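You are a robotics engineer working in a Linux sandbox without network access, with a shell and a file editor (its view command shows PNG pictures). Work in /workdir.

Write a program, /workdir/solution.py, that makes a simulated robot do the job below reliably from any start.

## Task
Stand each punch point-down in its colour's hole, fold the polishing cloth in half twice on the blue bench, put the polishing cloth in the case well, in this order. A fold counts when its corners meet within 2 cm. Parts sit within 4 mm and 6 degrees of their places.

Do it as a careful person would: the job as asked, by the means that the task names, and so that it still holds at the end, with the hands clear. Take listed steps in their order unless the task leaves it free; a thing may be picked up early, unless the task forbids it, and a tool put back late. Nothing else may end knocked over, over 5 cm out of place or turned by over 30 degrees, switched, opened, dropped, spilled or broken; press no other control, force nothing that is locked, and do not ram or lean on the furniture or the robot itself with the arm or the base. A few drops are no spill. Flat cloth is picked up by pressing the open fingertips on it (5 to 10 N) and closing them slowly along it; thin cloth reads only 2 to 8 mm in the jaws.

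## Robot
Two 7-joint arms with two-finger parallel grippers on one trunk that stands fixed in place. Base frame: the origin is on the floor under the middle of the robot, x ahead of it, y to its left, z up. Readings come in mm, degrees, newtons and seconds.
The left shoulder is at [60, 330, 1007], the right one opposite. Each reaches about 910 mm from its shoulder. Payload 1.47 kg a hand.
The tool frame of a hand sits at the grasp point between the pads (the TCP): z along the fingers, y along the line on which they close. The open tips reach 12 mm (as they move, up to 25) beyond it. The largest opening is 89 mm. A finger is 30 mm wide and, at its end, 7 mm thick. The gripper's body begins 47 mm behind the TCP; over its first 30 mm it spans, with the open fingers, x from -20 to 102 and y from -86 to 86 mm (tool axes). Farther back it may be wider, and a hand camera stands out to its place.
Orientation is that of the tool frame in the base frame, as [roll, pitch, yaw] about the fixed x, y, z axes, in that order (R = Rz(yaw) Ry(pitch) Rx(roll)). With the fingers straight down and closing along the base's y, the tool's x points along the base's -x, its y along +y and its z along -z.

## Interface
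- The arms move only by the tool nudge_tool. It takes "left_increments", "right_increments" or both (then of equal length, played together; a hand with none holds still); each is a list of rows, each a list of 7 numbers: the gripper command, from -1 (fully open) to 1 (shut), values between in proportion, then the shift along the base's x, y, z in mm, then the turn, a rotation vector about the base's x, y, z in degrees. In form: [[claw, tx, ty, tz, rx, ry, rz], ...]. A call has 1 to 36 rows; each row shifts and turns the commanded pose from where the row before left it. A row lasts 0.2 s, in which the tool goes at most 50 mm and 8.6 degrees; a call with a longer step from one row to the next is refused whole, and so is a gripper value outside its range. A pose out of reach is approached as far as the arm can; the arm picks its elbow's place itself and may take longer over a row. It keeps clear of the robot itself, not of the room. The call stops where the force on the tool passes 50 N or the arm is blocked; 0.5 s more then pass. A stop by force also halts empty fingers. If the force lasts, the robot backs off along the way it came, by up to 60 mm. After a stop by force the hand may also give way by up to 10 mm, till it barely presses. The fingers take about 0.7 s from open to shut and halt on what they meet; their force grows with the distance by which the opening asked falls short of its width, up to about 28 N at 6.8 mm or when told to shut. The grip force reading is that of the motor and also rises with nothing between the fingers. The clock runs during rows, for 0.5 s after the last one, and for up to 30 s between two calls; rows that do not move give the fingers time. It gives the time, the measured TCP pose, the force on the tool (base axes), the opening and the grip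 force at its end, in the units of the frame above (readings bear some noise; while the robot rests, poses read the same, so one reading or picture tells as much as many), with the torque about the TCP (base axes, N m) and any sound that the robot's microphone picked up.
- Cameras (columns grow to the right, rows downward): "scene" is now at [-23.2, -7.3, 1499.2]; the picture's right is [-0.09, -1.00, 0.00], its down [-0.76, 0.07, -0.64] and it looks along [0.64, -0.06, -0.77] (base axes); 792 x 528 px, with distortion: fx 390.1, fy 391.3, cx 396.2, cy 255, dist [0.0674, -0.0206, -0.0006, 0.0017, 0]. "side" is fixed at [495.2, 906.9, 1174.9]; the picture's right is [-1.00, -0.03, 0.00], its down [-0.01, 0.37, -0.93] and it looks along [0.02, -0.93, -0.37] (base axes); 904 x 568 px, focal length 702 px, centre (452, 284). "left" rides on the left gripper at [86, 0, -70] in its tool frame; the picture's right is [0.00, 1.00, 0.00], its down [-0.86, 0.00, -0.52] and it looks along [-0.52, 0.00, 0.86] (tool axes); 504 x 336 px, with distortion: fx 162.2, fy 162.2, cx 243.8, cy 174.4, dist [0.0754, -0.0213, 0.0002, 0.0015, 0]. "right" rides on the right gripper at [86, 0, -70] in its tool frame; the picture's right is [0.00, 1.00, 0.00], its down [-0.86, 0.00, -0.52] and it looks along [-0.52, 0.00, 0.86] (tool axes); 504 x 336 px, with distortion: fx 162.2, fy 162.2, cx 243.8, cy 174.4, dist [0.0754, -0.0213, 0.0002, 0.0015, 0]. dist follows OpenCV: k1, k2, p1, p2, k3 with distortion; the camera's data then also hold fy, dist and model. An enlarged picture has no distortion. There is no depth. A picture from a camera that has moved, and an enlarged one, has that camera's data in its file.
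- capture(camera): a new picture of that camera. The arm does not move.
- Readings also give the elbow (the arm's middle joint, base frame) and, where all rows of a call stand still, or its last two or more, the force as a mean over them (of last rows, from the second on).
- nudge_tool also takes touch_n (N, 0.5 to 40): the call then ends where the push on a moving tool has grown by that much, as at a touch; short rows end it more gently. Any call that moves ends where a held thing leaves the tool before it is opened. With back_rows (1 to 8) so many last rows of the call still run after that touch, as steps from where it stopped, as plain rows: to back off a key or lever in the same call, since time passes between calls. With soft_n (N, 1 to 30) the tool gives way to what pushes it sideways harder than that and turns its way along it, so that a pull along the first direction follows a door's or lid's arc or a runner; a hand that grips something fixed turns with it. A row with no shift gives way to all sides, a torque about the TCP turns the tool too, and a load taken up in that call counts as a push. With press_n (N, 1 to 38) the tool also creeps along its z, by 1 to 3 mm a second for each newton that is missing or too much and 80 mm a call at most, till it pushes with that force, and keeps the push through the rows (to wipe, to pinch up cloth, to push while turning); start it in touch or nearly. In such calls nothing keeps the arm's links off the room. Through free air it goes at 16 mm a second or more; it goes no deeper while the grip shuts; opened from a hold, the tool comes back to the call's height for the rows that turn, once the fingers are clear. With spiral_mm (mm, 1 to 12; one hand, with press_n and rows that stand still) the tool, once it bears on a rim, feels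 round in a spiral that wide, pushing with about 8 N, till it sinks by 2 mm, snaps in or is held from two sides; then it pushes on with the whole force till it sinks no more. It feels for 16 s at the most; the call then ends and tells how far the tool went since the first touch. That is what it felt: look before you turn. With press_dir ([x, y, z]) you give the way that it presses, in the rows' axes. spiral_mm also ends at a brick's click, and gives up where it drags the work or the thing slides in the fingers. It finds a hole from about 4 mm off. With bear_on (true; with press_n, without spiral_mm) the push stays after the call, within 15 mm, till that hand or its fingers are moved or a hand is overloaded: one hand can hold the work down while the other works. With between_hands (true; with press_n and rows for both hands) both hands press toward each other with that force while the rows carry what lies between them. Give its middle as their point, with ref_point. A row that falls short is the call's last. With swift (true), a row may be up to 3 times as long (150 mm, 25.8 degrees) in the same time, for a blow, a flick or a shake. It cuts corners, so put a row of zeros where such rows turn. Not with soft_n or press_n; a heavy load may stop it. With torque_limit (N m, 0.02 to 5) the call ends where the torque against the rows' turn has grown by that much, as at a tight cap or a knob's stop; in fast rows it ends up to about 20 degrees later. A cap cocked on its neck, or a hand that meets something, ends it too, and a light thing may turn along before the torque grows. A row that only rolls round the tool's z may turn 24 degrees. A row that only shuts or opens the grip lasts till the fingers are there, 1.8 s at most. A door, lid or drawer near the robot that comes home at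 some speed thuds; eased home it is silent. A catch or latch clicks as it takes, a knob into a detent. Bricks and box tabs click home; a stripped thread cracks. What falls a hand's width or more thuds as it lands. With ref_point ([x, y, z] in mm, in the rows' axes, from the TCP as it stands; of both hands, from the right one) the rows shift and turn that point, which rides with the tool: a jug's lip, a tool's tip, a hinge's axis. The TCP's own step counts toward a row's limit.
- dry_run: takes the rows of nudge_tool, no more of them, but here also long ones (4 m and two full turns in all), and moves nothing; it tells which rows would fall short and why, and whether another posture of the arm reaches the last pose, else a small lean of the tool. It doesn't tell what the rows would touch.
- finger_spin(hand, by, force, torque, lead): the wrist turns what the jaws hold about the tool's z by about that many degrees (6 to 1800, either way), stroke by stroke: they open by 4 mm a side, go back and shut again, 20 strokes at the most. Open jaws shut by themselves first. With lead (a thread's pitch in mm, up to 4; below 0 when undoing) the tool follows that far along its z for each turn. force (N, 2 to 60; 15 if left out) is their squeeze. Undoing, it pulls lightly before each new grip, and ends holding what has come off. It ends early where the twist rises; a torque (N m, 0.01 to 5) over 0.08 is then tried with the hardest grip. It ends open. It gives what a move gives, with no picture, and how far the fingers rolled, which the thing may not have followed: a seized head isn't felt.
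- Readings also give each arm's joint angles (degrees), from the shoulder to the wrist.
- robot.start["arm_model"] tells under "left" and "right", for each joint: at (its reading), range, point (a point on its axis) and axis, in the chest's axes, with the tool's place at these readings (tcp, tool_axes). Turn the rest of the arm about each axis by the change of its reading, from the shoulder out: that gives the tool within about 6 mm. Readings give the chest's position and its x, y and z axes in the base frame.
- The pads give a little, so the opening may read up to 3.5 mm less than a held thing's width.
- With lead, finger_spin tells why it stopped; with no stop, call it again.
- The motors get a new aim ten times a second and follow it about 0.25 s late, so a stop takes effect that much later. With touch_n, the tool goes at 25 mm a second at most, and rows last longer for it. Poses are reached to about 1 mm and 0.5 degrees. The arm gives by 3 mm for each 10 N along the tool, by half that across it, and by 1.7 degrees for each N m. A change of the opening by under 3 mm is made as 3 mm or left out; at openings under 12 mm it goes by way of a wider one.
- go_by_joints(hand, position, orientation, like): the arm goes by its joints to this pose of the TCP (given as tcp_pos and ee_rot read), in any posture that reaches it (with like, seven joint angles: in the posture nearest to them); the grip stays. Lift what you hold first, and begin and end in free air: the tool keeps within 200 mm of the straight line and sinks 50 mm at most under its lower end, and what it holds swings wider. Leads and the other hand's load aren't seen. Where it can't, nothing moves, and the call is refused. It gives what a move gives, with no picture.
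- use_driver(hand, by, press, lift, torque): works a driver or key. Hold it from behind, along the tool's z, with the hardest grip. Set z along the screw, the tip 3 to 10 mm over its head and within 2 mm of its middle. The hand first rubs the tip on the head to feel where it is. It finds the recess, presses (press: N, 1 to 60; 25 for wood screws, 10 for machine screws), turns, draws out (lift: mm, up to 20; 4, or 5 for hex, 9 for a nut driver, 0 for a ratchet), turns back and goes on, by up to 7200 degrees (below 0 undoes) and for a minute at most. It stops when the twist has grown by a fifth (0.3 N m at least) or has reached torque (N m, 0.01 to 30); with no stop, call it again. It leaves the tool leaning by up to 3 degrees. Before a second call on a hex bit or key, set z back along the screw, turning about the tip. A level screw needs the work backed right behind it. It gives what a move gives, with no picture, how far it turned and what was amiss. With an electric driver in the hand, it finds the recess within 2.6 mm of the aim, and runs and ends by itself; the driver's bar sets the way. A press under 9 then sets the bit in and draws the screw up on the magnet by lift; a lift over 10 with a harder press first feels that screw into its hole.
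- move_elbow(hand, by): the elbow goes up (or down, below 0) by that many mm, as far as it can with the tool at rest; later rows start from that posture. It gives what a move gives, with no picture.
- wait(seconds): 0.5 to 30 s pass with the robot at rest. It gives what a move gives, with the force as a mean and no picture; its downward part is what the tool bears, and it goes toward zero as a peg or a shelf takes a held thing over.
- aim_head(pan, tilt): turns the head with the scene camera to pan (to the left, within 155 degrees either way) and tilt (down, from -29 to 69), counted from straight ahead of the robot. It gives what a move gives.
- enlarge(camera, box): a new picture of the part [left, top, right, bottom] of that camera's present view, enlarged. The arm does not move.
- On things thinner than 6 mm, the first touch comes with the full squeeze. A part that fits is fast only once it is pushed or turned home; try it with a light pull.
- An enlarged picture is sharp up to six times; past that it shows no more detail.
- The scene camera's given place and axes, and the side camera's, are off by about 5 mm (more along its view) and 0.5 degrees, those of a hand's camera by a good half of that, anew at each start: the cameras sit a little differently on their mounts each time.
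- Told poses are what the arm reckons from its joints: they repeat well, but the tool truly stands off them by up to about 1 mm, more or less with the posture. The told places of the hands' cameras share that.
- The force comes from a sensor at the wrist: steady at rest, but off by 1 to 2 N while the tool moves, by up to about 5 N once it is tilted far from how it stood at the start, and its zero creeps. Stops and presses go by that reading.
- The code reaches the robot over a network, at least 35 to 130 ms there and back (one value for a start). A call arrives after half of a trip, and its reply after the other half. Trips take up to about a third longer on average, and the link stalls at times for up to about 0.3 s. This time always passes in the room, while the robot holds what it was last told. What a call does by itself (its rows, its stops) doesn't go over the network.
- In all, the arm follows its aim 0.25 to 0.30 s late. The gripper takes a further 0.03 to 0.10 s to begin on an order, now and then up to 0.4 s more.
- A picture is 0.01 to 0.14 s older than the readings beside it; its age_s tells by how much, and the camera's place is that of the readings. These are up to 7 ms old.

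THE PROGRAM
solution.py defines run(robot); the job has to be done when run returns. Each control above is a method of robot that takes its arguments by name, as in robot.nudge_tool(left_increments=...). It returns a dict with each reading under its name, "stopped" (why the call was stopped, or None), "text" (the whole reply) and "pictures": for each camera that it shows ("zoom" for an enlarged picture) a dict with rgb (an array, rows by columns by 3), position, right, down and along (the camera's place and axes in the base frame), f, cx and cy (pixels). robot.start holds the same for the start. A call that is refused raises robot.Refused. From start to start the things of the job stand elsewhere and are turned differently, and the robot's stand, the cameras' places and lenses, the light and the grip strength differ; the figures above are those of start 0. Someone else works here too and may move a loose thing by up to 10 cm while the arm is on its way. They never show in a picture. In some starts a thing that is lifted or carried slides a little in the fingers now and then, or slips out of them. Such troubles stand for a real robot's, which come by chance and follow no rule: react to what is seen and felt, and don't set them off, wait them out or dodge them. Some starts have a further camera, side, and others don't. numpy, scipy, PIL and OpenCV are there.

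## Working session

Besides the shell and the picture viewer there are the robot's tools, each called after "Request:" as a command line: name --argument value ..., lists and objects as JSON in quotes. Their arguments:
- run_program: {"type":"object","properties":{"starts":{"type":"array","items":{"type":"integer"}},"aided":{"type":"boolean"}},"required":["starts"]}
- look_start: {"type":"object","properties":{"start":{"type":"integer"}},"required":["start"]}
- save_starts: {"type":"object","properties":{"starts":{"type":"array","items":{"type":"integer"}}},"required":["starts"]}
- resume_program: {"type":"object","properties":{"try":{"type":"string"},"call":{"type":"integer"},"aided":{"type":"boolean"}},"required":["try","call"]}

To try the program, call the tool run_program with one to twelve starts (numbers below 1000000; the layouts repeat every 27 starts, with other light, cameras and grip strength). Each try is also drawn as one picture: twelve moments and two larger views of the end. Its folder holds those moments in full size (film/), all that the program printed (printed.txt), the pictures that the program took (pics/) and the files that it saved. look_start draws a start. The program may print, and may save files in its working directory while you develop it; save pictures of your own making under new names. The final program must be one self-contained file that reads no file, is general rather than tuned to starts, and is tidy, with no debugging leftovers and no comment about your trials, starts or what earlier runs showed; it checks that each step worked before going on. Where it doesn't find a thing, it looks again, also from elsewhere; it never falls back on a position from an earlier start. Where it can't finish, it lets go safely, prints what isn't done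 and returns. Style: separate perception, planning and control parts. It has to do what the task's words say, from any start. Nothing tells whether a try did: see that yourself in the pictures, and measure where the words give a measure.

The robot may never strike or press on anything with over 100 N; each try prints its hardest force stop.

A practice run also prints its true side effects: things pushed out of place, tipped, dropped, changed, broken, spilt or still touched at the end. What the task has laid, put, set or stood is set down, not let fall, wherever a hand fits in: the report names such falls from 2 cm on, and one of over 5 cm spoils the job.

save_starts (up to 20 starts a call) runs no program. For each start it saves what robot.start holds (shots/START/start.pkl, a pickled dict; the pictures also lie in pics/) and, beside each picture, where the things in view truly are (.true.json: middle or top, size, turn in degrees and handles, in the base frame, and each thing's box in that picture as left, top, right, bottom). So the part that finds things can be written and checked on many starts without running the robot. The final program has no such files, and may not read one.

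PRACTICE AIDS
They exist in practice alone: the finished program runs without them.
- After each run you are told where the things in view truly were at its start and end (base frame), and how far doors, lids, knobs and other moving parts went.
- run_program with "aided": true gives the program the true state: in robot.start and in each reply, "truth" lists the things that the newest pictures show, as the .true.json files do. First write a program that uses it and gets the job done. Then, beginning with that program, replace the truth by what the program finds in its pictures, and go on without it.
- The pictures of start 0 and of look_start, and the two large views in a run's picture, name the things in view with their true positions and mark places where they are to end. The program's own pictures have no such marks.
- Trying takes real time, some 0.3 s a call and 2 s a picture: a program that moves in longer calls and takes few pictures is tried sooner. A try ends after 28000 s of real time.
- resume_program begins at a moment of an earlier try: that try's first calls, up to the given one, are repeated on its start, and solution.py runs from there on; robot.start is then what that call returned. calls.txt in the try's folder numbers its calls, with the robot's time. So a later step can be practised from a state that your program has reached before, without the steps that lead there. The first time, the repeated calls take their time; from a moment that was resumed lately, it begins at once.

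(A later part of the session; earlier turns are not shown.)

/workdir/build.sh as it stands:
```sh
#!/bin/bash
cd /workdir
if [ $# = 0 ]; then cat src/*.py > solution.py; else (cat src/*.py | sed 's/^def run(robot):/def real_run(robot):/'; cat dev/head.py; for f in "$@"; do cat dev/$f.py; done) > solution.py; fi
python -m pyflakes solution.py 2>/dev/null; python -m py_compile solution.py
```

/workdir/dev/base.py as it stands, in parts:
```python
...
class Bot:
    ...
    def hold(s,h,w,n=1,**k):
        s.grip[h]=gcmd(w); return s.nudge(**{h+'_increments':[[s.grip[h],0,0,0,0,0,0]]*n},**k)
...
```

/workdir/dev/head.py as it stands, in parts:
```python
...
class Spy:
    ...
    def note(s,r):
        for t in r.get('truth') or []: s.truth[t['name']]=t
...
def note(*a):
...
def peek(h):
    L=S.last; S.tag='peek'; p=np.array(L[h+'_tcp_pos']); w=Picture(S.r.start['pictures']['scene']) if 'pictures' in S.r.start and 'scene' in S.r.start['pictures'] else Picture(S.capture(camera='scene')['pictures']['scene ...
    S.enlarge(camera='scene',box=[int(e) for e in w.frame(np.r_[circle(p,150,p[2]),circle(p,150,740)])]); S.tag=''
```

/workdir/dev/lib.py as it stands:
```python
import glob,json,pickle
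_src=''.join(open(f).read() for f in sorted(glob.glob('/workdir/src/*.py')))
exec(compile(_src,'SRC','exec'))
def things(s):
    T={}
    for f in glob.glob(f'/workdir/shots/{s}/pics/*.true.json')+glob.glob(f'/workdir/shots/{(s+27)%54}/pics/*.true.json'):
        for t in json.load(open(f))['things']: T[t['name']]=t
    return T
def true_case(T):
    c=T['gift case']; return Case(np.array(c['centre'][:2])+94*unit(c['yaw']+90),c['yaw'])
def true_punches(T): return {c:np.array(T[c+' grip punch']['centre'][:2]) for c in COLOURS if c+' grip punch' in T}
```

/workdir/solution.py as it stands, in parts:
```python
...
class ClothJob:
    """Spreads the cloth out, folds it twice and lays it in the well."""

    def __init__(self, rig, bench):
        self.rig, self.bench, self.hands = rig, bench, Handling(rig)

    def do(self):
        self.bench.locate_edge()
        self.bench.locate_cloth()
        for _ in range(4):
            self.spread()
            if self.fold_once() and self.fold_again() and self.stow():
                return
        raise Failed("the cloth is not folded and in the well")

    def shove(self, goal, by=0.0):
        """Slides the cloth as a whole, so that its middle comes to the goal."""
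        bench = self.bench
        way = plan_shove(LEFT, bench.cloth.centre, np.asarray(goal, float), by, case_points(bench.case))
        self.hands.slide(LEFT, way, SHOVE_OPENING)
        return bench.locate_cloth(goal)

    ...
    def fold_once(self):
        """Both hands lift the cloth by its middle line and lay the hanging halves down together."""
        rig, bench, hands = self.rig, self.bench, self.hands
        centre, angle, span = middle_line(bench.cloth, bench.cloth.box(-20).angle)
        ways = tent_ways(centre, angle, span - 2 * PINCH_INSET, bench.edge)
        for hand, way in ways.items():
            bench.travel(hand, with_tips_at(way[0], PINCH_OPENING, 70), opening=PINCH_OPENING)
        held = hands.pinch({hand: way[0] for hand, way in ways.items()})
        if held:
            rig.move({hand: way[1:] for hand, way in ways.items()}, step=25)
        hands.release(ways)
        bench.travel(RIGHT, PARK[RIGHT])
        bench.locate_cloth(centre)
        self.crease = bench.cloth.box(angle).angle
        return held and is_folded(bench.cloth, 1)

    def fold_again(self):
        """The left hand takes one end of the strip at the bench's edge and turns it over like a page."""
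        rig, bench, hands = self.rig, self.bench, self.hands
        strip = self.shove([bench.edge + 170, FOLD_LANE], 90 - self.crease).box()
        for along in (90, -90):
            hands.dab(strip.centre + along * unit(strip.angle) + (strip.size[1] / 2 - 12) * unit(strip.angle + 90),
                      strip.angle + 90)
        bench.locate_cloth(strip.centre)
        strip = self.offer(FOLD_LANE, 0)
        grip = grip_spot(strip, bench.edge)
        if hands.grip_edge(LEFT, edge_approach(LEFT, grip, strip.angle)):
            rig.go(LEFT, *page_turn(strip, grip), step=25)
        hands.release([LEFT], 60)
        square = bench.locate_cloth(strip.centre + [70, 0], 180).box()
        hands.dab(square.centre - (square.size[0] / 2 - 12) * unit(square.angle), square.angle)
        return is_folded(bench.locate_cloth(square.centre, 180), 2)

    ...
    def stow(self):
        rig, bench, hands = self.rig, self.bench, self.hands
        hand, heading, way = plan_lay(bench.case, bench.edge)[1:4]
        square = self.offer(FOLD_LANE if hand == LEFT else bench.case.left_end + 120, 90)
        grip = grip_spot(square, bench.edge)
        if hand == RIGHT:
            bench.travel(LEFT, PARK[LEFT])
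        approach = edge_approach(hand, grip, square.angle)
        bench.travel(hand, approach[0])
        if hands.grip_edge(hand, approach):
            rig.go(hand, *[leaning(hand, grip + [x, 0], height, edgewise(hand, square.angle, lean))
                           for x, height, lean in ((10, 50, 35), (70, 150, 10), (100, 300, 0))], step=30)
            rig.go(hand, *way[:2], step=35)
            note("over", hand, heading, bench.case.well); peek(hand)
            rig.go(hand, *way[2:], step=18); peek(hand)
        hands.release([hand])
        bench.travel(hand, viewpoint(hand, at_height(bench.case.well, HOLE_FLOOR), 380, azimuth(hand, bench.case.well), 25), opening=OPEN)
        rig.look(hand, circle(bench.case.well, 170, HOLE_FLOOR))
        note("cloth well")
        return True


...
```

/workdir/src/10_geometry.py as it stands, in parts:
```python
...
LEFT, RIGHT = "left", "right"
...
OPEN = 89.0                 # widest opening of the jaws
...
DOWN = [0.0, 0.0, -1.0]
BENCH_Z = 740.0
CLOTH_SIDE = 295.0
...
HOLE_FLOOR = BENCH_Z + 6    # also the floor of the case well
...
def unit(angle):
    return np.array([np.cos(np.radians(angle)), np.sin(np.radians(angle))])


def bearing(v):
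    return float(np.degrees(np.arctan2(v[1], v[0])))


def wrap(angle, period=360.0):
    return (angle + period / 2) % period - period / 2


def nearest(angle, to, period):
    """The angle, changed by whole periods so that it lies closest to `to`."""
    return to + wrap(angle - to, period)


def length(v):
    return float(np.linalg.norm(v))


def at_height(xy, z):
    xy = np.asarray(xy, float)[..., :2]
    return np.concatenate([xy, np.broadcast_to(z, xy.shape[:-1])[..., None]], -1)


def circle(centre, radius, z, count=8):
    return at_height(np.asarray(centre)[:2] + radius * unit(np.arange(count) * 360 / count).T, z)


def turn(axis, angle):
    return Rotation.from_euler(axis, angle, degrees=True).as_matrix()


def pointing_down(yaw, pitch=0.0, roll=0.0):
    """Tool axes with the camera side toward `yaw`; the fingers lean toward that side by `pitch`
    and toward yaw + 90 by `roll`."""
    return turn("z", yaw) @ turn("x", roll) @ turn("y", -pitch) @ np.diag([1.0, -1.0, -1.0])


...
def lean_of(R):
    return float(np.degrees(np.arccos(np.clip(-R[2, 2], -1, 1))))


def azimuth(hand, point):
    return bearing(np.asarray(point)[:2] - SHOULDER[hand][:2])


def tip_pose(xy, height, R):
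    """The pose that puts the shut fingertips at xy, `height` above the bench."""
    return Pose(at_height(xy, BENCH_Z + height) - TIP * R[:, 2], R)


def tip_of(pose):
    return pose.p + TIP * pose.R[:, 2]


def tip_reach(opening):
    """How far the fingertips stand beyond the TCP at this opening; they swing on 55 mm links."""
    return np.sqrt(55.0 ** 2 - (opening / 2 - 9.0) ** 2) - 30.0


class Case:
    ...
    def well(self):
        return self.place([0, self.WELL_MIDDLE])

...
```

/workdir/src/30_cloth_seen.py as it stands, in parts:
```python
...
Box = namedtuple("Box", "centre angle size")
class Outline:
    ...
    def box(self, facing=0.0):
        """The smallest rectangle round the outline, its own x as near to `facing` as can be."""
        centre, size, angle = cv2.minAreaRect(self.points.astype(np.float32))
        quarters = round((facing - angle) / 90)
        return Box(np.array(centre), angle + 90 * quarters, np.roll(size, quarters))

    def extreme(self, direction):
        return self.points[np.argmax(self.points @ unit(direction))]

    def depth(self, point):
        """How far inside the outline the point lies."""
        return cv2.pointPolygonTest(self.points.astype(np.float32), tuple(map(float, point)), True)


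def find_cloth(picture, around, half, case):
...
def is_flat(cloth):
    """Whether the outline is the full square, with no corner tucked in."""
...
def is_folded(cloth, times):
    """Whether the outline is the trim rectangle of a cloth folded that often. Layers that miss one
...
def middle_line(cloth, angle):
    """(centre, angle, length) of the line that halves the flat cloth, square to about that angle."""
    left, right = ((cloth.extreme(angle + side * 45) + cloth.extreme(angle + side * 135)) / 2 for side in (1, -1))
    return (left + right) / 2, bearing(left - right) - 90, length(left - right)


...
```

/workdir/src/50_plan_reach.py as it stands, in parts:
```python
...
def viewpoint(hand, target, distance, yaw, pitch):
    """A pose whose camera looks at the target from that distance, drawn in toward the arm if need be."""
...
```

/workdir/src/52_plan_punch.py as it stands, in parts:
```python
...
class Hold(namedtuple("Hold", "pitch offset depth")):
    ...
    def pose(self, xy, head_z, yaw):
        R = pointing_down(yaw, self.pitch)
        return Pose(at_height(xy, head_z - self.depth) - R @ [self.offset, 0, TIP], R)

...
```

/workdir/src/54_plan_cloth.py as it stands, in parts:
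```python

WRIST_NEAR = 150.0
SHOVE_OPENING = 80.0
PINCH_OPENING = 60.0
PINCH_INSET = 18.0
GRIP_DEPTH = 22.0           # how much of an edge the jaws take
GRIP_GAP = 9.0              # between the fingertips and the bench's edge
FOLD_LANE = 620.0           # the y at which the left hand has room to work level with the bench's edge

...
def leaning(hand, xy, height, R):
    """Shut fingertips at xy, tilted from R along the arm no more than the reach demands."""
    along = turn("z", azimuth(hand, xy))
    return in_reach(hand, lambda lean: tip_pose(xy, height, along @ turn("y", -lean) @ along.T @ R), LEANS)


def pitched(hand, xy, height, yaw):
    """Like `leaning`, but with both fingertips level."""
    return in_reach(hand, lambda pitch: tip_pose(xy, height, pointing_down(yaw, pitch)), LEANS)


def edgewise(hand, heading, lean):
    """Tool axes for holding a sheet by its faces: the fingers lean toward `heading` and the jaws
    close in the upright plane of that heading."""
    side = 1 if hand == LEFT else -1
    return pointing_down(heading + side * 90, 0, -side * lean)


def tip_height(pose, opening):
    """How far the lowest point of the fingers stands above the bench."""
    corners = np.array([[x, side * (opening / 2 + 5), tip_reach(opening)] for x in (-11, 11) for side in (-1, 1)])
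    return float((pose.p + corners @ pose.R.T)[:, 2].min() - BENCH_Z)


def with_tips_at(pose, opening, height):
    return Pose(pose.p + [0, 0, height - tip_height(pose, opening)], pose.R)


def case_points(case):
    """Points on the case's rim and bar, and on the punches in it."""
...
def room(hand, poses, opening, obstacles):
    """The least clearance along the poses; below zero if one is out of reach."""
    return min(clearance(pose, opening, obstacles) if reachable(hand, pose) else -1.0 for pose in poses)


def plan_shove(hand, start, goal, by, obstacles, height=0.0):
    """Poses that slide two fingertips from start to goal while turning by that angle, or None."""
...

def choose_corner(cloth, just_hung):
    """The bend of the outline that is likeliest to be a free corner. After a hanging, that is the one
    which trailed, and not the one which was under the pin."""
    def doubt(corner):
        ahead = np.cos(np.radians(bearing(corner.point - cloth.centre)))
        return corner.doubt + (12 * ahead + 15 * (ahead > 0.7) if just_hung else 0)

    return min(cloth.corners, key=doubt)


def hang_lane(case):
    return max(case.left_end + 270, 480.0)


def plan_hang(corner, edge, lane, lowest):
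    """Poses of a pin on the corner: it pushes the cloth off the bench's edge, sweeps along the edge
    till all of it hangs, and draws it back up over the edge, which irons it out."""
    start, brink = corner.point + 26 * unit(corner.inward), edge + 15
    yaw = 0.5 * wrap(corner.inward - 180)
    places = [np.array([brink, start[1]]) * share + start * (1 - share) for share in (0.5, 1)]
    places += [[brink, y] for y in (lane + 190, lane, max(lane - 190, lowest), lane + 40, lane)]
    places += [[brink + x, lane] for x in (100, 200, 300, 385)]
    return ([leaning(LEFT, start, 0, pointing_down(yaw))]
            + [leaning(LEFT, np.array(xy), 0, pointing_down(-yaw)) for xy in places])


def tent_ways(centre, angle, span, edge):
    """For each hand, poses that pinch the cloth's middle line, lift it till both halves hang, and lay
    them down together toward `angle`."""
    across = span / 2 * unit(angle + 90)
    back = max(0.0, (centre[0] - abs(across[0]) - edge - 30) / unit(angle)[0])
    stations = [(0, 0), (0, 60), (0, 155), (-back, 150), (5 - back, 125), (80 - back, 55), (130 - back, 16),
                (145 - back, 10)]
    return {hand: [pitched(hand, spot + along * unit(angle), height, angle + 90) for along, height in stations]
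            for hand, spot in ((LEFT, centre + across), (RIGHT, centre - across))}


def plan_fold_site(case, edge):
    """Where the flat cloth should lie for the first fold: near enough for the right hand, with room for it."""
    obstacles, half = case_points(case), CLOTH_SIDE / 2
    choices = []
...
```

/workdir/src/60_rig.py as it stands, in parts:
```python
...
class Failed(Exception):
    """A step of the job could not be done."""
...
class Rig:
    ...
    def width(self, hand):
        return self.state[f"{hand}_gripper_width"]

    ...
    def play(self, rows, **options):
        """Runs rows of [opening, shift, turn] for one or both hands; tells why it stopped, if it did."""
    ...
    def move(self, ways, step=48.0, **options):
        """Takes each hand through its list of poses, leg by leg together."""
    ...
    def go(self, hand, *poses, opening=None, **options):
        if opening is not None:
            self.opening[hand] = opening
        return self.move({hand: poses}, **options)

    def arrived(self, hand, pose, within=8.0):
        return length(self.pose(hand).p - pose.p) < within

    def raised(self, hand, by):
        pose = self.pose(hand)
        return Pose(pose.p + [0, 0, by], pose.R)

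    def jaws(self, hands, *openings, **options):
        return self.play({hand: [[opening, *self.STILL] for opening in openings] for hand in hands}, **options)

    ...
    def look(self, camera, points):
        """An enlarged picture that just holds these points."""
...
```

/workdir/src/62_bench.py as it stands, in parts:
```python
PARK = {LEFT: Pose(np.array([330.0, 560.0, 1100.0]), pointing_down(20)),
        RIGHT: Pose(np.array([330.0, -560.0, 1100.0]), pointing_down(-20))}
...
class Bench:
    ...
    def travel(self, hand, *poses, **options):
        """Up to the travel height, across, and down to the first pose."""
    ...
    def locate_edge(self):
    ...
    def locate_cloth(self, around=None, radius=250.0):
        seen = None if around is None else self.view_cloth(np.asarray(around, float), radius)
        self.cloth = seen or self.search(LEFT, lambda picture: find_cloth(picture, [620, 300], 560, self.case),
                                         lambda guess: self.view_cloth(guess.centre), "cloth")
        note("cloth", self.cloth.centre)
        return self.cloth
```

```bash
cd /workdir && cp -r src src_027 && python - <<'E'
import re
p='src/54_plan_cloth.py'; s=open(p).read()
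s=s.replace("WRIST_NEAR = 150.0","WRIST_NEAR = 185.0")
s=s.replace("FOLD_LANE = 620.0           # the y at which the left hand has room to work level with the bench's edge",
"EDGE_LANE = {LEFT: 600.0, RIGHT: 90.0}      # the y at which a hand has room to work level with the bench's edge\nGRIP_LEAN = 32.0\nDRAW_ANGLE = 15.0           # cloth drawn square over the bench's edge may catch on it")
a=s.index("def choose_corner"); 
s=s[:a]+'''def choose_corner(cloth, just_hung):
    """The bend of the outline that is likeliest to be a free corner. After a hanging, it is to be a
    neighbour of the corner that was pinned, so that the pleats of that hanging are pulled apart."""
    pinned = cloth.extreme(DRAW_ANGLE)

    def doubt(corner):
        return corner.doubt + just_hung * 0.2 * min(abs(length(corner.point - pinned) - CLOTH_SIDE), 100)

    return min(cloth.corners, key=doubt)


def hang_lane(case):
    return max(case.left_end + 250, 480.0)


def plan_hang(corner, edge, lane):
    """Two lists of poses for a pin on the corner. The first pushes the cloth off the bench's edge and
    sweeps along it till all of the cloth hangs; the second draws it back up, which irons it out."""
    start, brink = corner.point + 26 * unit(corner.inward), edge + 18
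    askew = wrap(corner.inward - 180 - 0.7 * DRAW_ANGLE)
    off = [(start + [brink, start[1]]) / 2, [brink, start[1]]] + [[brink, lane + y] for y in (180, 40, -110, 0)]
    back = [[brink, lane] + along * unit(DRAW_ANGLE) for along in (100, 200, 300, 400)]
    off, back = ([leaning(LEFT, np.array(xy), 0, pointing_down(-askew / 2)) for xy in way] for way in (off, back))
    return [leaning(LEFT, start, 0, pointing_down(askew / 2))] + off, back


def tent_ways(centre, angle, span, edge):
    """For each hand, poses that pinch the cloth's middle line, lift it till both halves hang, and lay
    them down together toward `angle`."""
    across = span / 2 * unit(angle + 90)
    back = np.clip((centre[0] - abs(across[0]) - edge - 45) / unit(angle)[0], 0, 100)
    stations = [(0, 0), (0, 60), (0, 155), (-back, 150), (5 - back, 125), (80 - back, 55), (130 - back, 16),
                (145 - back, 10)]
    return {hand: [pitched(hand, spot + along * unit(angle), height, angle + 90) for along, height in stations]
            for hand, spot in ((LEFT, centre + across), (RIGHT, centre - across))}


def plan_fold_site(cloth, case, edge):
    """Where the flat cloth should lie for the first fold: near enough for the right hand, with room for it."""
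    obstacles, half = case_points(case), CLOTH_SIDE / 2
    angle = np.clip(cloth.box(-20).angle, -50, 10)
    x = edge + half * np.abs(unit(angle)).sum() + 3
    choices = []
    for y in case.left_end + np.arange(100, 400, 15):
        centre = np.array([x, y])
        inside = (obstacles[:, :2] - centre) @ np.array([unit(angle), unit(angle + 90)]).T
        if np.abs(inside).max(1).min() > half + 15:
            way = tent_ways(centre, angle, CLOTH_SIDE - 2 * PINCH_INSET, edge)[RIGHT]
            cost = (lean_of(way[0].R) + 0.3 * max(lean_of(pose.R) for pose in way) + 0.02 * length(centre - cloth.centre)
                    + 3 * max(0, 25 - room(RIGHT, way, PINCH_OPENING, obstacles)))
            choices.append((cost, Box(centre, angle, None)))
    return min(choices, key=lambda choice: choice[0])[1]


def grip_spot(box, edge):
    """Where the fingertips meet on the middle line of cloth that juts over the bench's edge."""
    return box.centre + (edge - GRIP_GAP - box.centre[0]) / unit(box.angle)[0] * unit(box.angle)


def edge_approach(hand, grip, heading):
    """Poses that bring the near finger under the jutting cloth and the far one over it."""
    return [tip_pose(grip - back * unit(heading), height, edgewise(hand, heading, GRIP_LEAN))
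            for back, height in ((10, 110), (12, 25), (0, -6))]


def page_turn(strip, grip):
    """Poses that carry the strip's near end, held at `grip`, over onto its far end."""
    span = 2 * (strip.centre - grip) @ unit(strip.angle)
    stations = [(0.02, 40, 28), (0.16, 100, 15), (0.41, 125, 0), (0.7, 100, -8), (0.93, 50, -10), (1.0, 14, -10)]
    return [leaning(LEFT, grip + share * span * unit(strip.angle), height, edgewise(LEFT, strip.angle, lean))
            for share, height, lean in stations]


def lay_way(hand, case, heading, flip):
    """Poses that lower the folded cloth, held by an edge, into the well and lay it toward `heading`."""
    hanging = CLOTH_SIDE / 2 - GRIP_DEPTH
    stations = [(hanging + 10, 290, 0), (hanging + 10, hanging + 25, 0), (hanging - 8, hanging - 4, 5),
                (75, 78, 12), (22, 32, 15), (0, 18, 15)]
    return [leaning(hand, case.well - (along - hanging + CLOTH_SIDE / 4) * unit(heading), height,
                    edgewise(hand, heading, -lean) @ turn("z", flip)) for along, height, lean in stations]


def plan_lay(case, edge):
    """(hand, poses) for laying the cloth along the well, its held edge as level as can be."""
    obstacles, choices = case_points(case), []
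    passage = obstacles[obstacles[:, 1] > EDGE_LANE[RIGHT] - 100, 0].min(initial=np.inf) - edge
    toll = {LEFT: 0, RIGHT: 5 + max(0, 145 - passage) + max(0, 275 - edge)}
    for hand, heading, flip in product((LEFT, RIGHT), (case.angle, case.angle + 180), (0, 180)):
        way = lay_way(hand, case, heading, flip)
        skew = max(np.degrees(np.arcsin(abs(pose.R[2, 0]))) for pose in way[1:])
        free = min(room(hand, way, 0, obstacles), room(hand, way[-1:], 50, obstacles))
        choices.append((skew + 3 * max(0, 12 - free) + toll[hand], hand, way, (heading, flip, skew, free, passage)))
    return min(choices, key=lambda choice: choice[0])[1:]
'''
open(p,'w').write(s)
E
git -C /workdir status 2>/dev/null | head -1; sed -n '/def lay_way/,/^def plan_lay/p' src_027/54_plan_cloth.py
```

```text
def lay_way(hand, case, heading, flip):
    """Poses that lower the folded cloth, held by an edge, into the well and lay it toward `heading`."""
    hanging = CLOTH_SIDE / 2 - GRIP_DEPTH
    end = hanging - CLOTH_SIDE / 4
    stations = [(hanging, 300, 0), (hanging, hanging + 22, 0), (hanging - 12, hanging - 6, 5), (75, 78, 12),
                (22, 32, 15), (0, 16, 15)]
    return [leaning(hand, case.well + (along - end) * unit(heading), height,
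                    edgewise(hand, heading, lean) @ turn("z", flip)) for along, height, lean in stations]


def plan_lay(case, edge):
```

```bash
cd /workdir && cat > src/72_handling.py <<'E'


class Handling:
    """The ways in which the hands take hold of cloth."""

    def __init__(self, rig):
        self.rig = rig

    def press(self, poses, force, opening):
        """Sets the fingertips down on the cloth."""
        rig = self.rig
        rig.opening.update(dict.fromkeys(poses, opening))
        rig.move({hand: [with_tips_at(pose, opening, height) for height in (70, 16, 5)]
                  for hand, pose in poses.items()})
        rig.jaws(poses, *[opening] * 3, press_n=force, press_dir=DOWN)

    def drag(self, hand, way, force):
        """Takes the pressing fingertips along the way; tells whether they came to its end."""
        rig, opening = self.rig, self.rig.opening[hand]
        level = min(tip_height(rig.pose(hand), opening), 10)
        way = [with_tips_at(pose, opening, level) for pose in way]
        rig.go(hand, *way, step=32, press_n=force, press_dir=DOWN)
        return rig.arrived(hand, way[-1], 25)

    def lift(self, hands, by=70.0):
        ways = {hand: [self.rig.raised(hand, by)] for hand in hands}
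        for _ in range(3):
            if not self.rig.move(ways):
                break

    def slide(self, hand, way):
        """Moves the cloth under two fingertips from the first pose through the others."""
        self.press({hand: way[0]}, 5.5, SHOVE_OPENING)
        self.drag(hand, way[1:], 5.5)
        self.lift([hand])

    def hang(self, off, back):
        """Pins a corner and takes it along both ways. The pin is not lifted while the cloth hangs from it."""
        self.press({LEFT: off[0]}, 9, 0)
        self.drag(LEFT, off[1:], 9)
        for _ in range(3):
            if self.drag(LEFT, [pose for pose in back if pose.p[0] > self.rig.pose(LEFT).p[0]] or back[-1:], 9):
                break
        self.lift([LEFT])

    def dab(self, xy, yaw):
        """Presses a crease flat under two fingertips."""
        self.press({LEFT: pitched(LEFT, xy, 0, nearest(yaw, azimuth(LEFT, xy), 180))}, 18, SHOVE_OPENING)
        self.lift([LEFT], 30)

    def holds(self, hand):
        return 1.0 < self.rig.width(hand) < 25

    def squeeze(self, hands):
        """Shuts the jaws anew where they have not taken a firm hold."""
        for hand in hands:
            if self.rig.squeeze(hand) < 15:
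                self.rig.jaws([hand], self.rig.width(hand) + 5, 0)
        note(" hold", *[(self.rig.width(hand), self.rig.squeeze(hand)) for hand in hands])
        return all(map(self.holds, hands))

    def pinch(self, poses):
        """Gathers flat cloth between the pressing fingertips."""
        rig = self.rig
        self.press(poses, 6, PINCH_OPENING)
        openings = np.linspace(PINCH_OPENING, 9, 12)
        swung = np.maximum(np.diff(tip_reach(openings)), 0)
        rig.play({hand: [[opening, *(pose.R @ [0.4 * (-1) ** i, 0, -out]), 0, 0, 0]
                         for i, (opening, out) in enumerate(zip(openings[1:], swung))]
                  for hand, pose in poses.items()}, press_n=6, press_dir=DOWN)
        rig.play({hand: [[opening, 0, 0, up, 0, 0, 0] for opening, up in ((9, 2.5), (0, 0.5), (0, 0.5))]
                  for hand in poses})
        return self.squeeze(poses)

    def grip_edge(self, hand, way, thickness):
        """Takes cloth that juts over the bench's edge by its faces, rising as the jaws close."""
        rig = self.rig
        rig.go(hand, *way, opening=80.0)
        if not rig.arrived(hand, way[-1], 5):
            return False
        rise = BENCH_Z + thickness / 2 + 2 - tip_of(way[-1])[2]
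        rig.play({hand: [[opening, 0, 0, share * rise, 0, 0, 0]
                         for opening, share in ((65, 0.2), (50, 0.3), (35, 0.3), (22, 0.2), (12, 0), (0, 0))]})
        return self.squeeze([hand])

    def release(self, hands, opening=50.0):
        self.rig.jaws(hands, opening / 2, opening)
        self.lift(hands)
E
cat > src/74_cloth.py <<'E'


class ClothJob:
    """Spreads the cloth out, folds it twice and lays it in the well."""

    def __init__(self, rig, bench):
        self.rig, self.bench, self.hands = rig, bench, Handling(rig)
        self.folds = 0          # how many folds have been made, if the outline bears them out
        self.crease = None      # the way that the first crease faces
        self.hung = False

    def do(self):
        """Takes the step that the cloth's present shape calls for, until it lies in the well."""
        bench = self.bench
        bench.locate_edge()
        bench.locate_cloth()
        for _ in range(16):
            if self.folds == 2 and is_folded(bench.cloth, 2):
                if self.stow():
                    return
            elif self.folds and is_folded(bench.cloth, 1):
                self.fold_again()
            elif is_flat(bench.cloth):
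                self.fold_once()
            else:
                self.hang()
        raise Failed("the cloth is not folded and in the well")

    def shove(self, goal, by=0.0, radius=250.0):
        """Slides the cloth as a whole, so that its middle comes to the goal."""
        bench = self.bench
        way = plan_shove(LEFT, bench.cloth.centre, np.asarray(goal, float), by, case_points(bench.case))
        self.hands.slide(LEFT, way)
        if self.crease is not None:
            self.crease += by
        return bench.locate_cloth(goal, radius)

    def hang(self):
        """Hangs the cloth off the bench by a corner and draws it back up."""
        bench, cloth = self.bench, self.bench.cloth
        corner, lane = choose_corner(cloth, self.hung), hang_lane(bench.case)
        outward = bearing(corner.point - cloth.centre)
        behind = ((cloth.centre - cloth.points) @ unit(outward)).max()
        goal = np.array([bench.edge + behind - 25, lane])
        expected = goal + [length(corner.point - cloth.centre), 0]
        corner = min(self.shove(goal, -outward).corners, key=lambda k: k.doubt + 0.5 * length(k.point - expected))
        note("corner", corner.point, corner.inward, corner.doubt)
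        self.hands.hang(*plan_hang(corner, bench.edge, lane))
        self.crease, self.hung = None, True
        bench.locate_cloth([bench.edge + 220, lane + 55])

    def fold_once(self):
        """Both hands lift the cloth by its middle line and lay the hanging halves down together."""
        rig, bench, hands = self.rig, self.bench, self.hands
        self.hung = False
        site = plan_fold_site(bench.cloth, bench.case, bench.edge)
        cloth = self.shove(site.centre, site.angle - bench.cloth.box(site.angle).angle)
        if not is_flat(cloth):
            return
        centre, angle, span = middle_line(cloth, cloth.box(site.angle).angle)
        ways = tent_ways(centre, angle, span - 2 * PINCH_INSET, bench.edge)
        for hand, way in ways.items():
            bench.travel(hand, with_tips_at(way[0], PINCH_OPENING, 70), opening=PINCH_OPENING)
        if hands.pinch({hand: way[0] for hand, way in ways.items()}):
            rig.move({hand: way[1:] for hand, way in ways.items()}, step=25)
        hands.release(ways)
        bench.travel(RIGHT, PARK[RIGHT])
        self.folds, self.crease = 1, bench.locate_cloth(centre).box(angle).angle

    def offer(self, lane, facing):
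        """Squares the folded cloth up to the bench's edge, jutting over it, with the side that faces
        that way turned to the back."""
        box = self.bench.cloth.box(facing)
        goal = [self.bench.edge - GRIP_GAP - GRIP_DEPTH + box.size[0] / 2, lane]
        return self.shove(goal, -wrap(box.angle), box.size.max() / 2 + 60).box()

    def fold_again(self):
        """The left hand takes one end of the strip at the bench's edge and turns it over like a page."""
        rig, bench, hands = self.rig, self.bench, self.hands
        self.hung = False
        strip = self.shove([bench.edge + 170, EDGE_LANE[LEFT]], -bench.cloth.lengthwise().angle).box()
        if self.crease is not None:
            outward = nearest(strip.angle + 90, self.crease, 180)
            for along in (85, -85):
                hands.dab(strip.centre + along * unit(strip.angle) + (strip.size[1] / 2 - 12) * unit(outward), outward)
            bench.locate_cloth(strip.centre, 200)
        strip = self.offer(EDGE_LANE[LEFT], 0)
        grip = grip_spot(strip, bench.edge)
        if hands.grip_edge(LEFT, edge_approach(LEFT, grip, strip.angle), 4):
            rig.go(LEFT, *page_turn(strip, grip), step=25)
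        hands.release([LEFT], 60)
        self.folds = 2
        square = bench.locate_cloth(strip.centre + [70, 0], 160).box()
        hands.dab(square.centre - (square.size[0] / 2 - 12) * unit(square.angle), square.angle)
        bench.locate_cloth(square.centre, 130)

    def stow(self):
        rig, bench, hands = self.rig, self.bench, self.hands
        hand, way, info = plan_lay(bench.case, bench.edge)
        note("lay", hand, np.array(info))
        if hand == RIGHT:
            self.offer(bench.case.left_end + 130, 90 if self.crease is None else self.crease)
        square = self.offer(EDGE_LANE[hand], 90 if self.crease is None else self.crease)
        grip = grip_spot(square, bench.edge)
        if hand == RIGHT:
            bench.travel(LEFT, PARK[LEFT])
        approach = edge_approach(hand, grip, square.angle)
        bench.travel(hand, approach[0])
        if hands.grip_edge(hand, approach, 10):
            peek(hand)
            rig.go(hand, *[leaning(hand, grip + [x, 0], height, edgewise(hand, square.angle, lean))
                           for x, height, lean in ((10, 50, 25), (70, 150, 10), (100, 290, 0))], step=30)
            rig.go(hand, *way[:2], step=35)
            peek(hand); note("cloth over")
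            rig.go(hand, *way[2:], step=18); peek(hand); note("cloth laid")
        hands.release([hand])
        bench.travel(hand, viewpoint(hand, at_height(bench.case.well, HOLE_FLOOR), 380, azimuth(hand, bench.case.well), 25), opening=OPEN)
        rig.look(hand, circle(bench.case.well, 170, HOLE_FLOOR))
        note("cloth well", bench.case.well)
        return True
E
python - <<'E'
p='/workdir/src/30_cloth_seen.py'; s=open(p).read()
s=s.replace('''    def extreme(self, direction):''','''    def lengthwise(self):
        """That rectangle with its own x along its longer sides."""
        box = self.box()
        return box if box.size[0] > box.size[1] else self.box(wrap(box.angle + 90, 180))

    def extreme(self, direction):''')
s=s.replace('''
    def depth(self, point):
        """How far inside the outline the point lies."""
        return cv2.pointPolygonTest(self.points.astype(np.float32), tuple(map(float, point)), True)
''','')
open(p,'w').write(s)
E
cat > /tmp/q.py <<'E'
exec(open('/workdir/dev/lib.py').read())
for s in range(27):
    T=things(s); case=true_case(T); xe=T['blue bench']['top'][0]-423
    hand,way,info=plan_lay(case,xe); K=np.array(T['polishing cloth']['centre'][:2]); ob=case_points(case)
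    sh=[plan_shove(LEFT,K,np.array([xe+80,hang_lane(case)]),by,ob) is not None for by in range(-180,180,45)]
    e=[plan_shove(LEFT,np.array([xe+43,case.left_end+130]),np.array([xe+43,90]),0,ob) is not None, plan_shove(LEFT,np.array([xe+190,600]),np.array([xe+43,case.left_end+130]),90,ob) is not None] if hand==RIGHT else ''
    w=plan_shove(hand,case.well,case.well+[5,5],5,ob)
    print('%2d'%s,int(xe),hand,np.round(info),'lean %.0f'%lean_of(way[-1].R),''.join('.x'[not a] for a in sh),e, w and round(lean_of(w[0].R)))
E
python /tmp/q.py
```

```text
 0 332 left [159.   0.   0.  28.  72.] lean 15 ........  0
 1 332 right [-178.    0.    8.   27.  216.] lean 15 ........ [True, True] 4
 2 332 left [240.   0.   6.  18. 178.] lean 15 ........  2
 3 382 right [256. 180.   6.  28. 156.] lean 15 ........ [True, True] 0
 4 332 left [172. 180.  10.  27. 231.] lean 15 ........  13
 5 382 right [-103.    0.    7.   27.  182.] lean 15 ........ [True, True] 0
 6 332 left [170. 180.   3.  27. 192.] lean 15 ........  0
 7 332 right [246. 180.  16.  28. 229.] lean 15 ........ [True, True] None
 8 432 left [ 92. 180.  25.  14. 133.] lean 17 ........  None
 9 382 right [284. 180.  12.  17. 178.] lean 16 ........ [True, True] 6
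10 332 right [213. 180.   7.  28. 335.] lean 15 ........ [True, True] 8
11 232 left [161.   0.   6.  28. 308.] lean 15 ........  12
12 382 left [ 85. 180.  15.  23. 196.] lean 15 ........  None
13 332 left [ 27. 180.   6.   9. 101.] lean 12 ........  0
14 282 left [133.   0.   3.  28. 215.] lean 15 ........  4
15 332 left [172. 180.   2.  27. 112.] lean 15 ........  0
16 382 right [-169.    0.    5.   27.  148.] lean 15 ........ [True, True] 4
17 332 right [225. 180.  12.  28. 368.] lean 15 ........ [True, True] 8
18 332 left [162. 180.   1.  27. 152.] lean 15 ........  0
19 282 left [188.   0.   0.  28. 126.] lean 15 ........  0
20 332 left [179. 180.   4.  27. 200.] lean 15 ........  0
21 332 left [134. 180.   4.  27.  98.] lean 15 ........  0
22 332 left [169. 180.   6.  27. 140.] lean 15 ........  0
23 332 right [228. 180.   6.  28. 220.] lean 15 ........ [True, True] 0
24 332 right [-24.   0.   0.  27. 165.] lean 15 ........ [True, True] 0
25 332 right [171.   0.   9.  27. 240.] lean 15 ........ [True, True] 2
26 332 right [-125.    0.    4.   27.  185.] lean 15 ........ [True, True] 0
```

```bash
cd /workdir && python - <<'E'
p='/workdir/src/54_plan_cloth.py'; s=open(p).read()
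s=s.replace('''lower the folded cloth, held by an edge, into the well and lay it toward `heading`."""''','''lower the folded cloth, held by an edge, into the well and lay it down with its free
    end toward `heading`; with a flip of 180 degrees it comes to lie on its other face."""''')
s=s.replace("case.well - (along - hanging + CLOTH_SIDE / 4) * unit(heading)","case.well + (along - hanging + CLOTH_SIDE / 4) * unit(heading)")
s=s.replace("edgewise(hand, heading, -lean) @ turn","edgewise(hand, heading, lean) @ turn")
s=s.replace("RIGHT: 5 + max(0, 145 - passage)","RIGHT: 9 + max(0, 135 - passage)")
s=s.replace("+ toll[hand], hand","+ toll[hand] + flip / 60, hand")
open(p,'w').write(s)
E
python /tmp/q.py | cut -c1-60 | paste - - ; ./build.sh f3
```

```text
 0 332 left [159.   0.   1.  25.  72.] lean 8 ........  0	 1 332 left [  2.   0.  15.  27. 216.] lean 15 ........  13
 2 332 left [240.   0.   7.  17. 178.] lean 15 ........  2	 3 382 right [ 76.   0.   6.  28. 156.] lean 15 ........ [Tr
 4 332 left [352.   0.  10.  27. 231.] lean 15 ........  13	 5 382 left [ 77. 180.  15.  20. 182.] lean 17 ........  7
 6 332 left [350.   0.   3.  27. 192.] lean 15 ........  0	 7 332 right [ 66.   0.  16.  28. 229.] lean 15 ........ [Tr
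 8 432 right [ 92.   0.  11.  28. 133.] lean 15 ........ [Tr	 9 382 right [104.   0.  12.  17. 178.] lean 16 ........ [Tr
10 332 right [ 33.   0.   7.  28. 335.] lean 15 ........ [Tr	11 232 left [-19. 180.   6.  28. 308.] lean 15 ........  12
12 382 left [265.   0.  15.  23. 196.] lean 15 ........  Non	13 332 left [-153.    0.    6.    9.  101.] lean 12 ........
14 282 left [133.   0.   4.  36. 215.] lean 15 ........  4	15 332 left [352.   0.   2.  27. 112.] lean 15 ........  0
16 382 left [ 11.   0.  16.  27. 148.] lean 15 ........  10	17 332 right [ 45.   0.  12.  28. 368.] lean 15 ........ [Tr
18 332 left [342.   0.   1.  27. 152.] lean 15 ........  0	19 282 left [188.   0.   0.  27. 126.] lean 15 ........  0
20 332 left [359.   0.   4.  27. 200.] lean 15 ........  0	21 332 left [314.   0.   4.  27.  98.] lean 15 ........  0
22 332 left [349.   0.   6.  27. 140.] lean 15 ........  0	23 332 right [ 48.   0.   6.  28. 220.] lean 15 ........ [Tr
24 332 right [-24.   0.   0.  28. 165.] lean 15 ........ [Tr	25 332 left [351.   0.  14.  27. 240.] lean 15 ........  20
26 332 right [-125.    0.    6.   42.  185.] lean 6 ........	
```

Request:
run_program --starts '[11,10,20]' --aided true

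```text
start 11: the program crashed; ended at 680 s after 396 calls; force stops 0; side effects: none; picture: runs/030_start11/film.png
truly, at the start (base frame, mm): gift case middle [682.0, -45.0, 771.0], turned -19.0 degrees; white grip punch middle [537.0, -319.0, 802.0], turned -79.0 degrees; yellow grip punch middle [415.0, -343.0, 804.0], turned -79.0 degrees; orange grip punch middle [598.0, -307.0, 806.0], turned -79.0 degrees; red grip punch middle [476.0, -331.0, 808.0], turned -79.0 degrees; pink grip punch middle [628.0, -300.0, 810.0], turned -79.0 degrees; purple grip punch middle [385.0, -350.0, 812.0], turned -79.0 degrees; blue grip punch middle [507.0, -325.0, 814.0], turned -79.0 degrees; green grip punch middle [567.0, -313.0, 816.0], turned -79.0 degrees; black grip punch middle [446.0, -337.0, 818.0], turned -79.0 degrees; polishing cloth middle [444.0, 318.0, 754.0], its own corners [[483.0, 384.0, 741.0], [532.0, 310.0, 741.0], [490.0, 206.0, 741.0], [294.0, 366.0, 741.0]], 42% lying open; blue bench top [655.0, 50.0, 740.0], turned -90.0 degrees; case well top [676.0, -63.0, 746.0], turned -19.0 degrees
truly, at the end (base frame, mm): gift case middle [682.0, -45.0, 771.0], turned -19.0 degrees; white grip punch middle [537.0, -319.0, 802.0], turned -79.0 degrees; yellow grip punch middle [415.0, -343.0, 804.0], turned -79.0 degrees; orange grip punch middle [598.0, -307.0, 806.0], turned -79.0 degrees; red grip punch middle [476.0, -331.0, 808.0], turned -79.0 degrees; pink grip punch middle [628.0, -300.0, 810.0], turned -79.0 degrees; purple grip punch middle [385.0, -350.0, 812.0], turned -79.0 degrees; blue grip punch middle [507.0, -325.0, 814.0], turned -79.0 degrees; green grip punch middle [567.0, -313.0, 816.0], turned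 -79.0 degrees; black grip punch middle [446.0, -337.0, 818.0], turned -79.0 degrees; polishing cloth middle [349.0, 603.0, 741.0], its own corners [[495.0, 672.0, 745.0], [500.0, 668.0, 741.0], [211.0, 673.0, 726.0], [203.0, 671.0, 733.0]], 51% lying open; blue bench top [655.0, 50.0, 740.0], turned -90.0 degrees; case well top [676.0, -63.0, 746.0], turned -19.0 degrees; tempering block middle [507.0, -325.0, 771.0], turned 11.0 degrees
row 1 (left hand): the held thing left the tool; the commanded pose is now the measured one
#320 565 cloth [360.7, 600.9] | open 0.51 top 7 d [7, 10, 284, 288, 292, 296]  
#320 565 folded? [1.7, 142.8] 0.938
#320 565 folded? [1.7, -4.7] 0.938
#326 573 cloth [390.7, 600.6] | open 0.51 top 9 d [7, 8, 289, 292, 294, 297]  
STOPPED 329 579.6 stopped in row 1 (left hand): the held thing left the tool; the commanded pose is now the measured one
STOPPED 333 584.6 stopped in row 1 (left hand): the held thing left the tool; the commanded pose is now the measured one
#336 589 cloth [394.5, 599.3] | open 0.51 top 11 d [7, 8, 289, 292, 294, 297]  
#342 598 cloth [361.0, 600.6] | open 0.50 top 8 d [6, 11, 283, 286, 291, 295]  
#344 605  hold (0.0, 17.0)
#350 613 cloth [362.3, 600.7] | open 0.50 top 8 d [6, 11, 283, 286, 291, 295]  
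STOPPED 353 617.8 stopped in row 1 (left hand): the held thing left the tool; the commanded pose is now the measured one
#358 622 cloth [360.2, 601.1] | open 0.51 top 7 d [6, 11, 284, 287, 291, 295]  
#358 622 folded? [1.0, 140.4] 0.948
#358 622 folded? [1.0, -7.1] 0.948
#364 631 cloth [390.5, 600.6] | open 0.51 top 7 d [6, 6, 290, 292, 294, 296]  
STOPPED 367 637.3 stopped in row 1 (left hand): the held thing left the tool; the commanded pose is now the measured one
STOPPED 371 642.1 stopped in row 1 (left hand): the held thing left the tool; the commanded pose is now the measured one
#374 647 cloth [394.4, 599.7] | open 0.52 top 10 d [7, 7, 290, 293, 294, 297]  
#380 656 cloth [360.5, 600.2] | open 0.50 top 8 d [7, 10, 284, 288, 291, 296]  
#382 662  hold (0.0, 18.1)
#388 670 cloth [361.8, 600.2] | open 0.50 top 8 d [7, 10, 284, 288, 291, 296]  
STOPPED 391 675.3 stopped in row 1 (left hand): the held thing left the tool; the commanded pose is now the measured one
#396 680 cloth [359.9, 600.6] | open 0.51 top 7 d [8, 11, 285, 289, 292, 297]  
sim 679.8 real 1537 calls 396
Traceback (most recent call last):
  File "solution.py", line 1438, in run
    try: trial(S)
         ~~~~~^^^
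  File "solution.py", line 1457, in trial
    ClothJob(rig,b).do()
    ~~~~~~~~~~~~~~~~~~^^
  File "solution.py", line 1312, in do
    raise Failed("the cloth is not folded and in the well")
<run_path>.Failed: the cloth is not folded and in the well

start 10: the program crashed; ended at 473 s after 216 calls; force stops 0; side effects: ps cloth on the floor; picture: runs/030_start10/film.png
truly, at the start (base frame, mm): gift case middle [736.0, -103.0, 771.0], turned 33.0 degrees; white grip punch middle [686.0, -450.0, 802.0], turned -108.0 degrees; yellow grip punch middle [569.0, -412.0, 804.0], turned -108.0 degrees; orange grip punch middle [745.0, -469.0, 806.0], turned -108.0 degrees; red grip punch middle [627.0, -431.0, 808.0], turned -108.0 degrees; pink grip punch middle [775.0, -479.0, 810.0], turned -108.0 degrees; purple grip punch middle [539.0, -402.0, 812.0], turned -108.0 degrees; blue grip punch middle [657.0, -441.0, 814.0], turned -108.0 degrees; green grip punch middle [716.0, -460.0, 816.0], turned -108.0 degrees; black grip punch middle [598.0, -421.0, 818.0], turned -108.0 degrees; polishing cloth middle [514.0, 234.0, 755.0], its own corners [[527.0, 286.0, 742.0], [600.0, 268.0, 742.0], [607.0, 159.0, 741.0], [376.0, 210.0, 741.0]], 40% lying open; blue bench top [755.0, 0.0, 740.0], turned -90.0 degrees; case well top [746.0, -119.0, 746.0], turned 33.0 degrees
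truly, at the end (base frame, mm): gift case middle [736.0, -103.0, 771.0], turned 33.0 degrees; white grip punch middle [686.0, -450.0, 802.0], turned -108.0 degrees; yellow grip punch middle [569.0, -412.0, 804.0], turned -108.0 degrees; orange grip punch middle [745.0, -469.0, 806.0], turned -108.0 degrees; red grip punch middle [627.0, -431.0, 808.0], turned -108.0 degrees; pink grip punch middle [775.0, -479.0, 810.0], turned -108.0 degrees; purple grip punch middle [539.0, -402.0, 812.0], turned -108.0 degrees; blue grip punch middle [657.0, -441.0, 814.0], turned -108.0 degrees; green grip punch middle [716.0, -460.0, 816.0], turned -108.0 degrees; black grip punch middle [598.0, -421.0, 818.0], turned -108.0 degrees; polishing cloth middle [334.0, 503.0, 13.0], its own corners [[354.0, 317.0, 16.0], [343.0, 483.0, 1.0], [306.0, 693.0, 1.0], [269.0, 485.0, 1.0]], 27% lying open; case well top [746.0, -119.0, 746.0], turned 33.0 degrees
 commanded pose is now the measured one
#137 301 cloth [502.0, 475.8] | open 0.87 top 26 d [241, 382, 393]  
#137 301 corner [687.8, 524.1] 192.8 5.6
#144 320 cloth [550.1, 543.9] | open 0.63 top 17 d [130, 291, 405]  
#144 320 flat? 0.592 [283.3, 133.1, 279.2, 283.7]
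#150 331 cloth [404.1, 479.2] | open 0.62 top 17 d [131, 290, 403]  
#150 331 corner [550.0, 472.3] 180.4 8.6
#157 349 cloth [548.1, 554.4] | open 0.97 top 10 d [282, 388, 417]  
#157 349 flat? 0.936 [281.5, 285.0, 279.2, 281.6]
#163 361 cloth [504.7, 499.0] | open 0.74 top 19 d [165, 335, 388]  
#163 361 corner [669.6, 405.9] 151.4 11.4
#170 380 cloth [555.1, 548.8] | open 0.66 top 20 d [154, 293, 405]  
#170 380 flat? 0.622 [284.1, 153.7, 256.7, 284.3]
#176 393 cloth [422.7, 474.6] | open 0.66 top 18 d [154, 288, 399]  
#176 393 corner [564.1, 489.6] 181.6 7.7
#183 411 cloth [547.6, 554.1] | open 0.98 top 9 d [285, 391, 419]  
#183 411 flat? 0.942 [279.6, 287.7, 283.9, 282.6]
#189 421 cloth [539.0, 302.3] | open 0.96 top 15 d [278, 393, 412]  
#189 421 flat? 0.922 [281.6, 281.6, 275.1, 289.7]
#189 421 flat? 0.922 [281.6, 281.6, 275.1, 289.7]
#195 431 cloth [505.0, 472.0] | open 0.96 top 13 d [272, 395, 412]  
#195 431 corner [709.1, 463.3] 182.7 8.3
sim 473.0 real 1158 calls 216
Traceback (most recent call last):
  File "solution.py", line 1438, in run
    try: trial(S)
         ~~~~~^^^
  File "solution.py", line 1457, in trial
    ClothJob(rig,b).do()
    ~~~~~~~~~~~~~~~~~~^^
  File "solution.py", line 1311, in do
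    self.hang()
    ~~~~~~~~~^^
  File "solution.py", line 1335, in hang
    bench.locate_cloth([bench.edge + 220, lane + 55])
    ~~~~~~~~~~~~~~~~~~^^^^^^^^^^^^^^^^^^^^^^^^^^^^^^^
  File "solution.py", line 1082, in locate_cloth
    self.cloth = seen or self.search(LEFT, lambda picture: find_cloth(picture, [620, 300], 560, self.case),
                         ~~~~~~~~~~~^^^^^^^^^^^^^^^^^^^^^^^^^^^^^^^^^^^^^^^^^^^^^^^^^^^^^^^^^^^^^^^^^^^^^^^
  File "solution.py", line 1013, in search
    raise Failed(f"the {what} is nowhere to be seen")
<run_path>.Failed: the cloth is nowhere to be seen

start 20: the program crashed; ended at 523 s after 238 calls; force stops 0; side effects: ps cloth on the floor; picture: runs/030_start20/film.png
truly, at the start (base frame, mm): gift case middle [682.0, 99.0, 771.0], turned 179.0 degrees; white grip punch middle [699.0, -288.0, 802.0], turned -74.0 degrees; yellow grip punch middle [580.0, -322.0, 804.0], turned -74.0 degrees; orange grip punch middle [759.0, -270.0, 806.0], turned -74.0 degrees; red grip punch middle [640.0, -305.0, 808.0], turned -74.0 degrees; pink grip punch middle [789.0, -262.0, 810.0], turned -74.0 degrees; purple grip punch middle [551.0, -331.0, 812.0], turned -74.0 degrees; blue grip punch middle [670.0, -296.0, 814.0], turned -74.0 degrees; green grip punch middle [729.0, -279.0, 816.0], turned -74.0 degrees; black grip punch middle [610.0, -313.0, 818.0], turned -74.0 degrees; polishing cloth middle [476.0, 340.0, 757.0], its own corners [[487.0, 404.0, 741.0], [545.0, 340.0, 775.0], [561.0, 267.0, 741.0], [382.0, 345.0, 741.0]], 34% lying open; blue bench top [755.0, 150.0, 740.0], turned -90.0 degrees; case well top [682.0, 118.0, 746.0], turned 179.0 degrees
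truly, at the end (base frame, mm): gift case middle [682.0, 99.0, 771.0], turned 179.0 degrees; white grip punch middle [699.0, -288.0, 802.0], turned -74.0 degrees; yellow grip punch middle [580.0, -322.0, 804.0], turned -74.0 degrees; orange grip punch middle [759.0, -270.0, 806.0], turned -74.0 degrees; red grip punch middle [640.0, -305.0, 808.0], turned -74.0 degrees; pink grip punch middle [789.0, -262.0, 810.0], turned -74.0 degrees; purple grip punch middle [551.0, -331.0, 812.0], turned -74.0 degrees; blue grip punch middle [670.0, -296.0, 814.0], turned -74.0 degrees; green grip punch middle [729.0, -279.0, 816.0], turned -74.0 degrees; black grip punch middle [610.0, -313.0, 818.0], turned -74.0 degrees; polishing cloth middle [323.0, 467.0, 14.0], its own corners [[380.0, 325.0, 1.0], [372.0, 421.0, 1.0], [265.0, 589.0, 5.0], [361.0, 495.0, 11.0]], 25% lying open; blue bench top [755.0, 150.0, 740.0], turned -90.0 degrees; case well top [682.0, 118.0, 746.0], turned 179.0 degrees; tempering block middle [670.0, -296.0, 771.0], turned 16.0 degrees
pen 0.65 top 15 d [191, 295, 410]  
#162 361 flat? 0.602 [283.3, 286.7, 207.8, 185.5]
#168 373 cloth [413.8, 478.9] | open 0.65 top 14 d [185, 290, 405]  
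#168 373 corner [552.3, 488.4] 184.3 6.0
#175 391 cloth [550.5, 557.6] | open 0.96 top 11 d [283, 387, 421]  
#175 391 flat? 0.924 [281.6, 283.0, 276.6, 275.7]
#181 402 cloth [501.2, 478.9] | open 0.89 top 18 d [237, 384, 396]  
#181 402 corner [685.6, 527.7] 193.5 10.9
#188 421 cloth [558.8, 547.7] | open 0.67 top 15 d [141, 293, 404]  
#188 421 flat? 0.618 [283.4, 140.9, 271.2, 283.3]
#194 433 cloth [429.9, 478.3] | open 0.66 top 15 d [144, 288, 401]  
#194 433 corner [572.3, 495.2] 182.3 6.4
#201 451 cloth [549.1, 558.1] | open 0.98 top 10 d [285, 390, 420]  
#201 451 flat? 0.927 [282.6, 282.8, 276.8, 278.7]
#207 464 cloth [504.9, 492.9] | open 0.84 top 29 d [217, 373, 390]  
#207 464 corner [683.5, 433.7] 162.2 10.5
#214 482 cloth [556.8, 560.3] | open 0.68 top 20 d [149, 293, 407]  
#214 482 flat? 0.630 [283.1, 285.2, 268.4, 148.4]
STOPPED 218 490.9 stopped in row 2 (left hand): the held thing left the tool; the commanded pose is now the measured one
#221 495 cloth [439.5, 492.1] | open 0.68 top 23 d [149, 286, 399]  
#221 495 corner [572.2, 440.7] 164.0 6.3
sim 522.9 real 1316 calls 238
Traceback (most recent call last):
  File "solution.py", line 1438, in run
    try: trial(S)
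         ~~~~~^^^
  File "solution.py", line 1457, in trial
    ClothJob(rig,b).do()
    ~~~~~~~~~~~~~~~~~~^^
  File "solution.py", line 1311, in do
    self.hang()
    ~~~~~~~~~^^
  File "solution.py", line 1335, in hang
    bench.locate_cloth([bench.edge + 220, lane + 55])
    ~~~~~~~~~~~~~~~~~~^^^^^^^^^^^^^^^^^^^^^^^^^^^^^^^
  File "solution.py", line 1082, in locate_cloth
    self.cloth = seen or self.search(LEFT, lambda picture: find_cloth(picture, [620, 300], 560, self.case),
                         ~~~~~~~~~~~^^^^^^^^^^^^^^^^^^^^^^^^^^^^^^^^^^^^^^^^^^^^^^^^^^^^^^^^^^^^^^^^^^^^^^^
  File "solution.py", line 1013, in search
    raise Failed(f"the {what} is nowhere to be seen")
<run_path>.Failed: the cloth is nowhere to be seen
```

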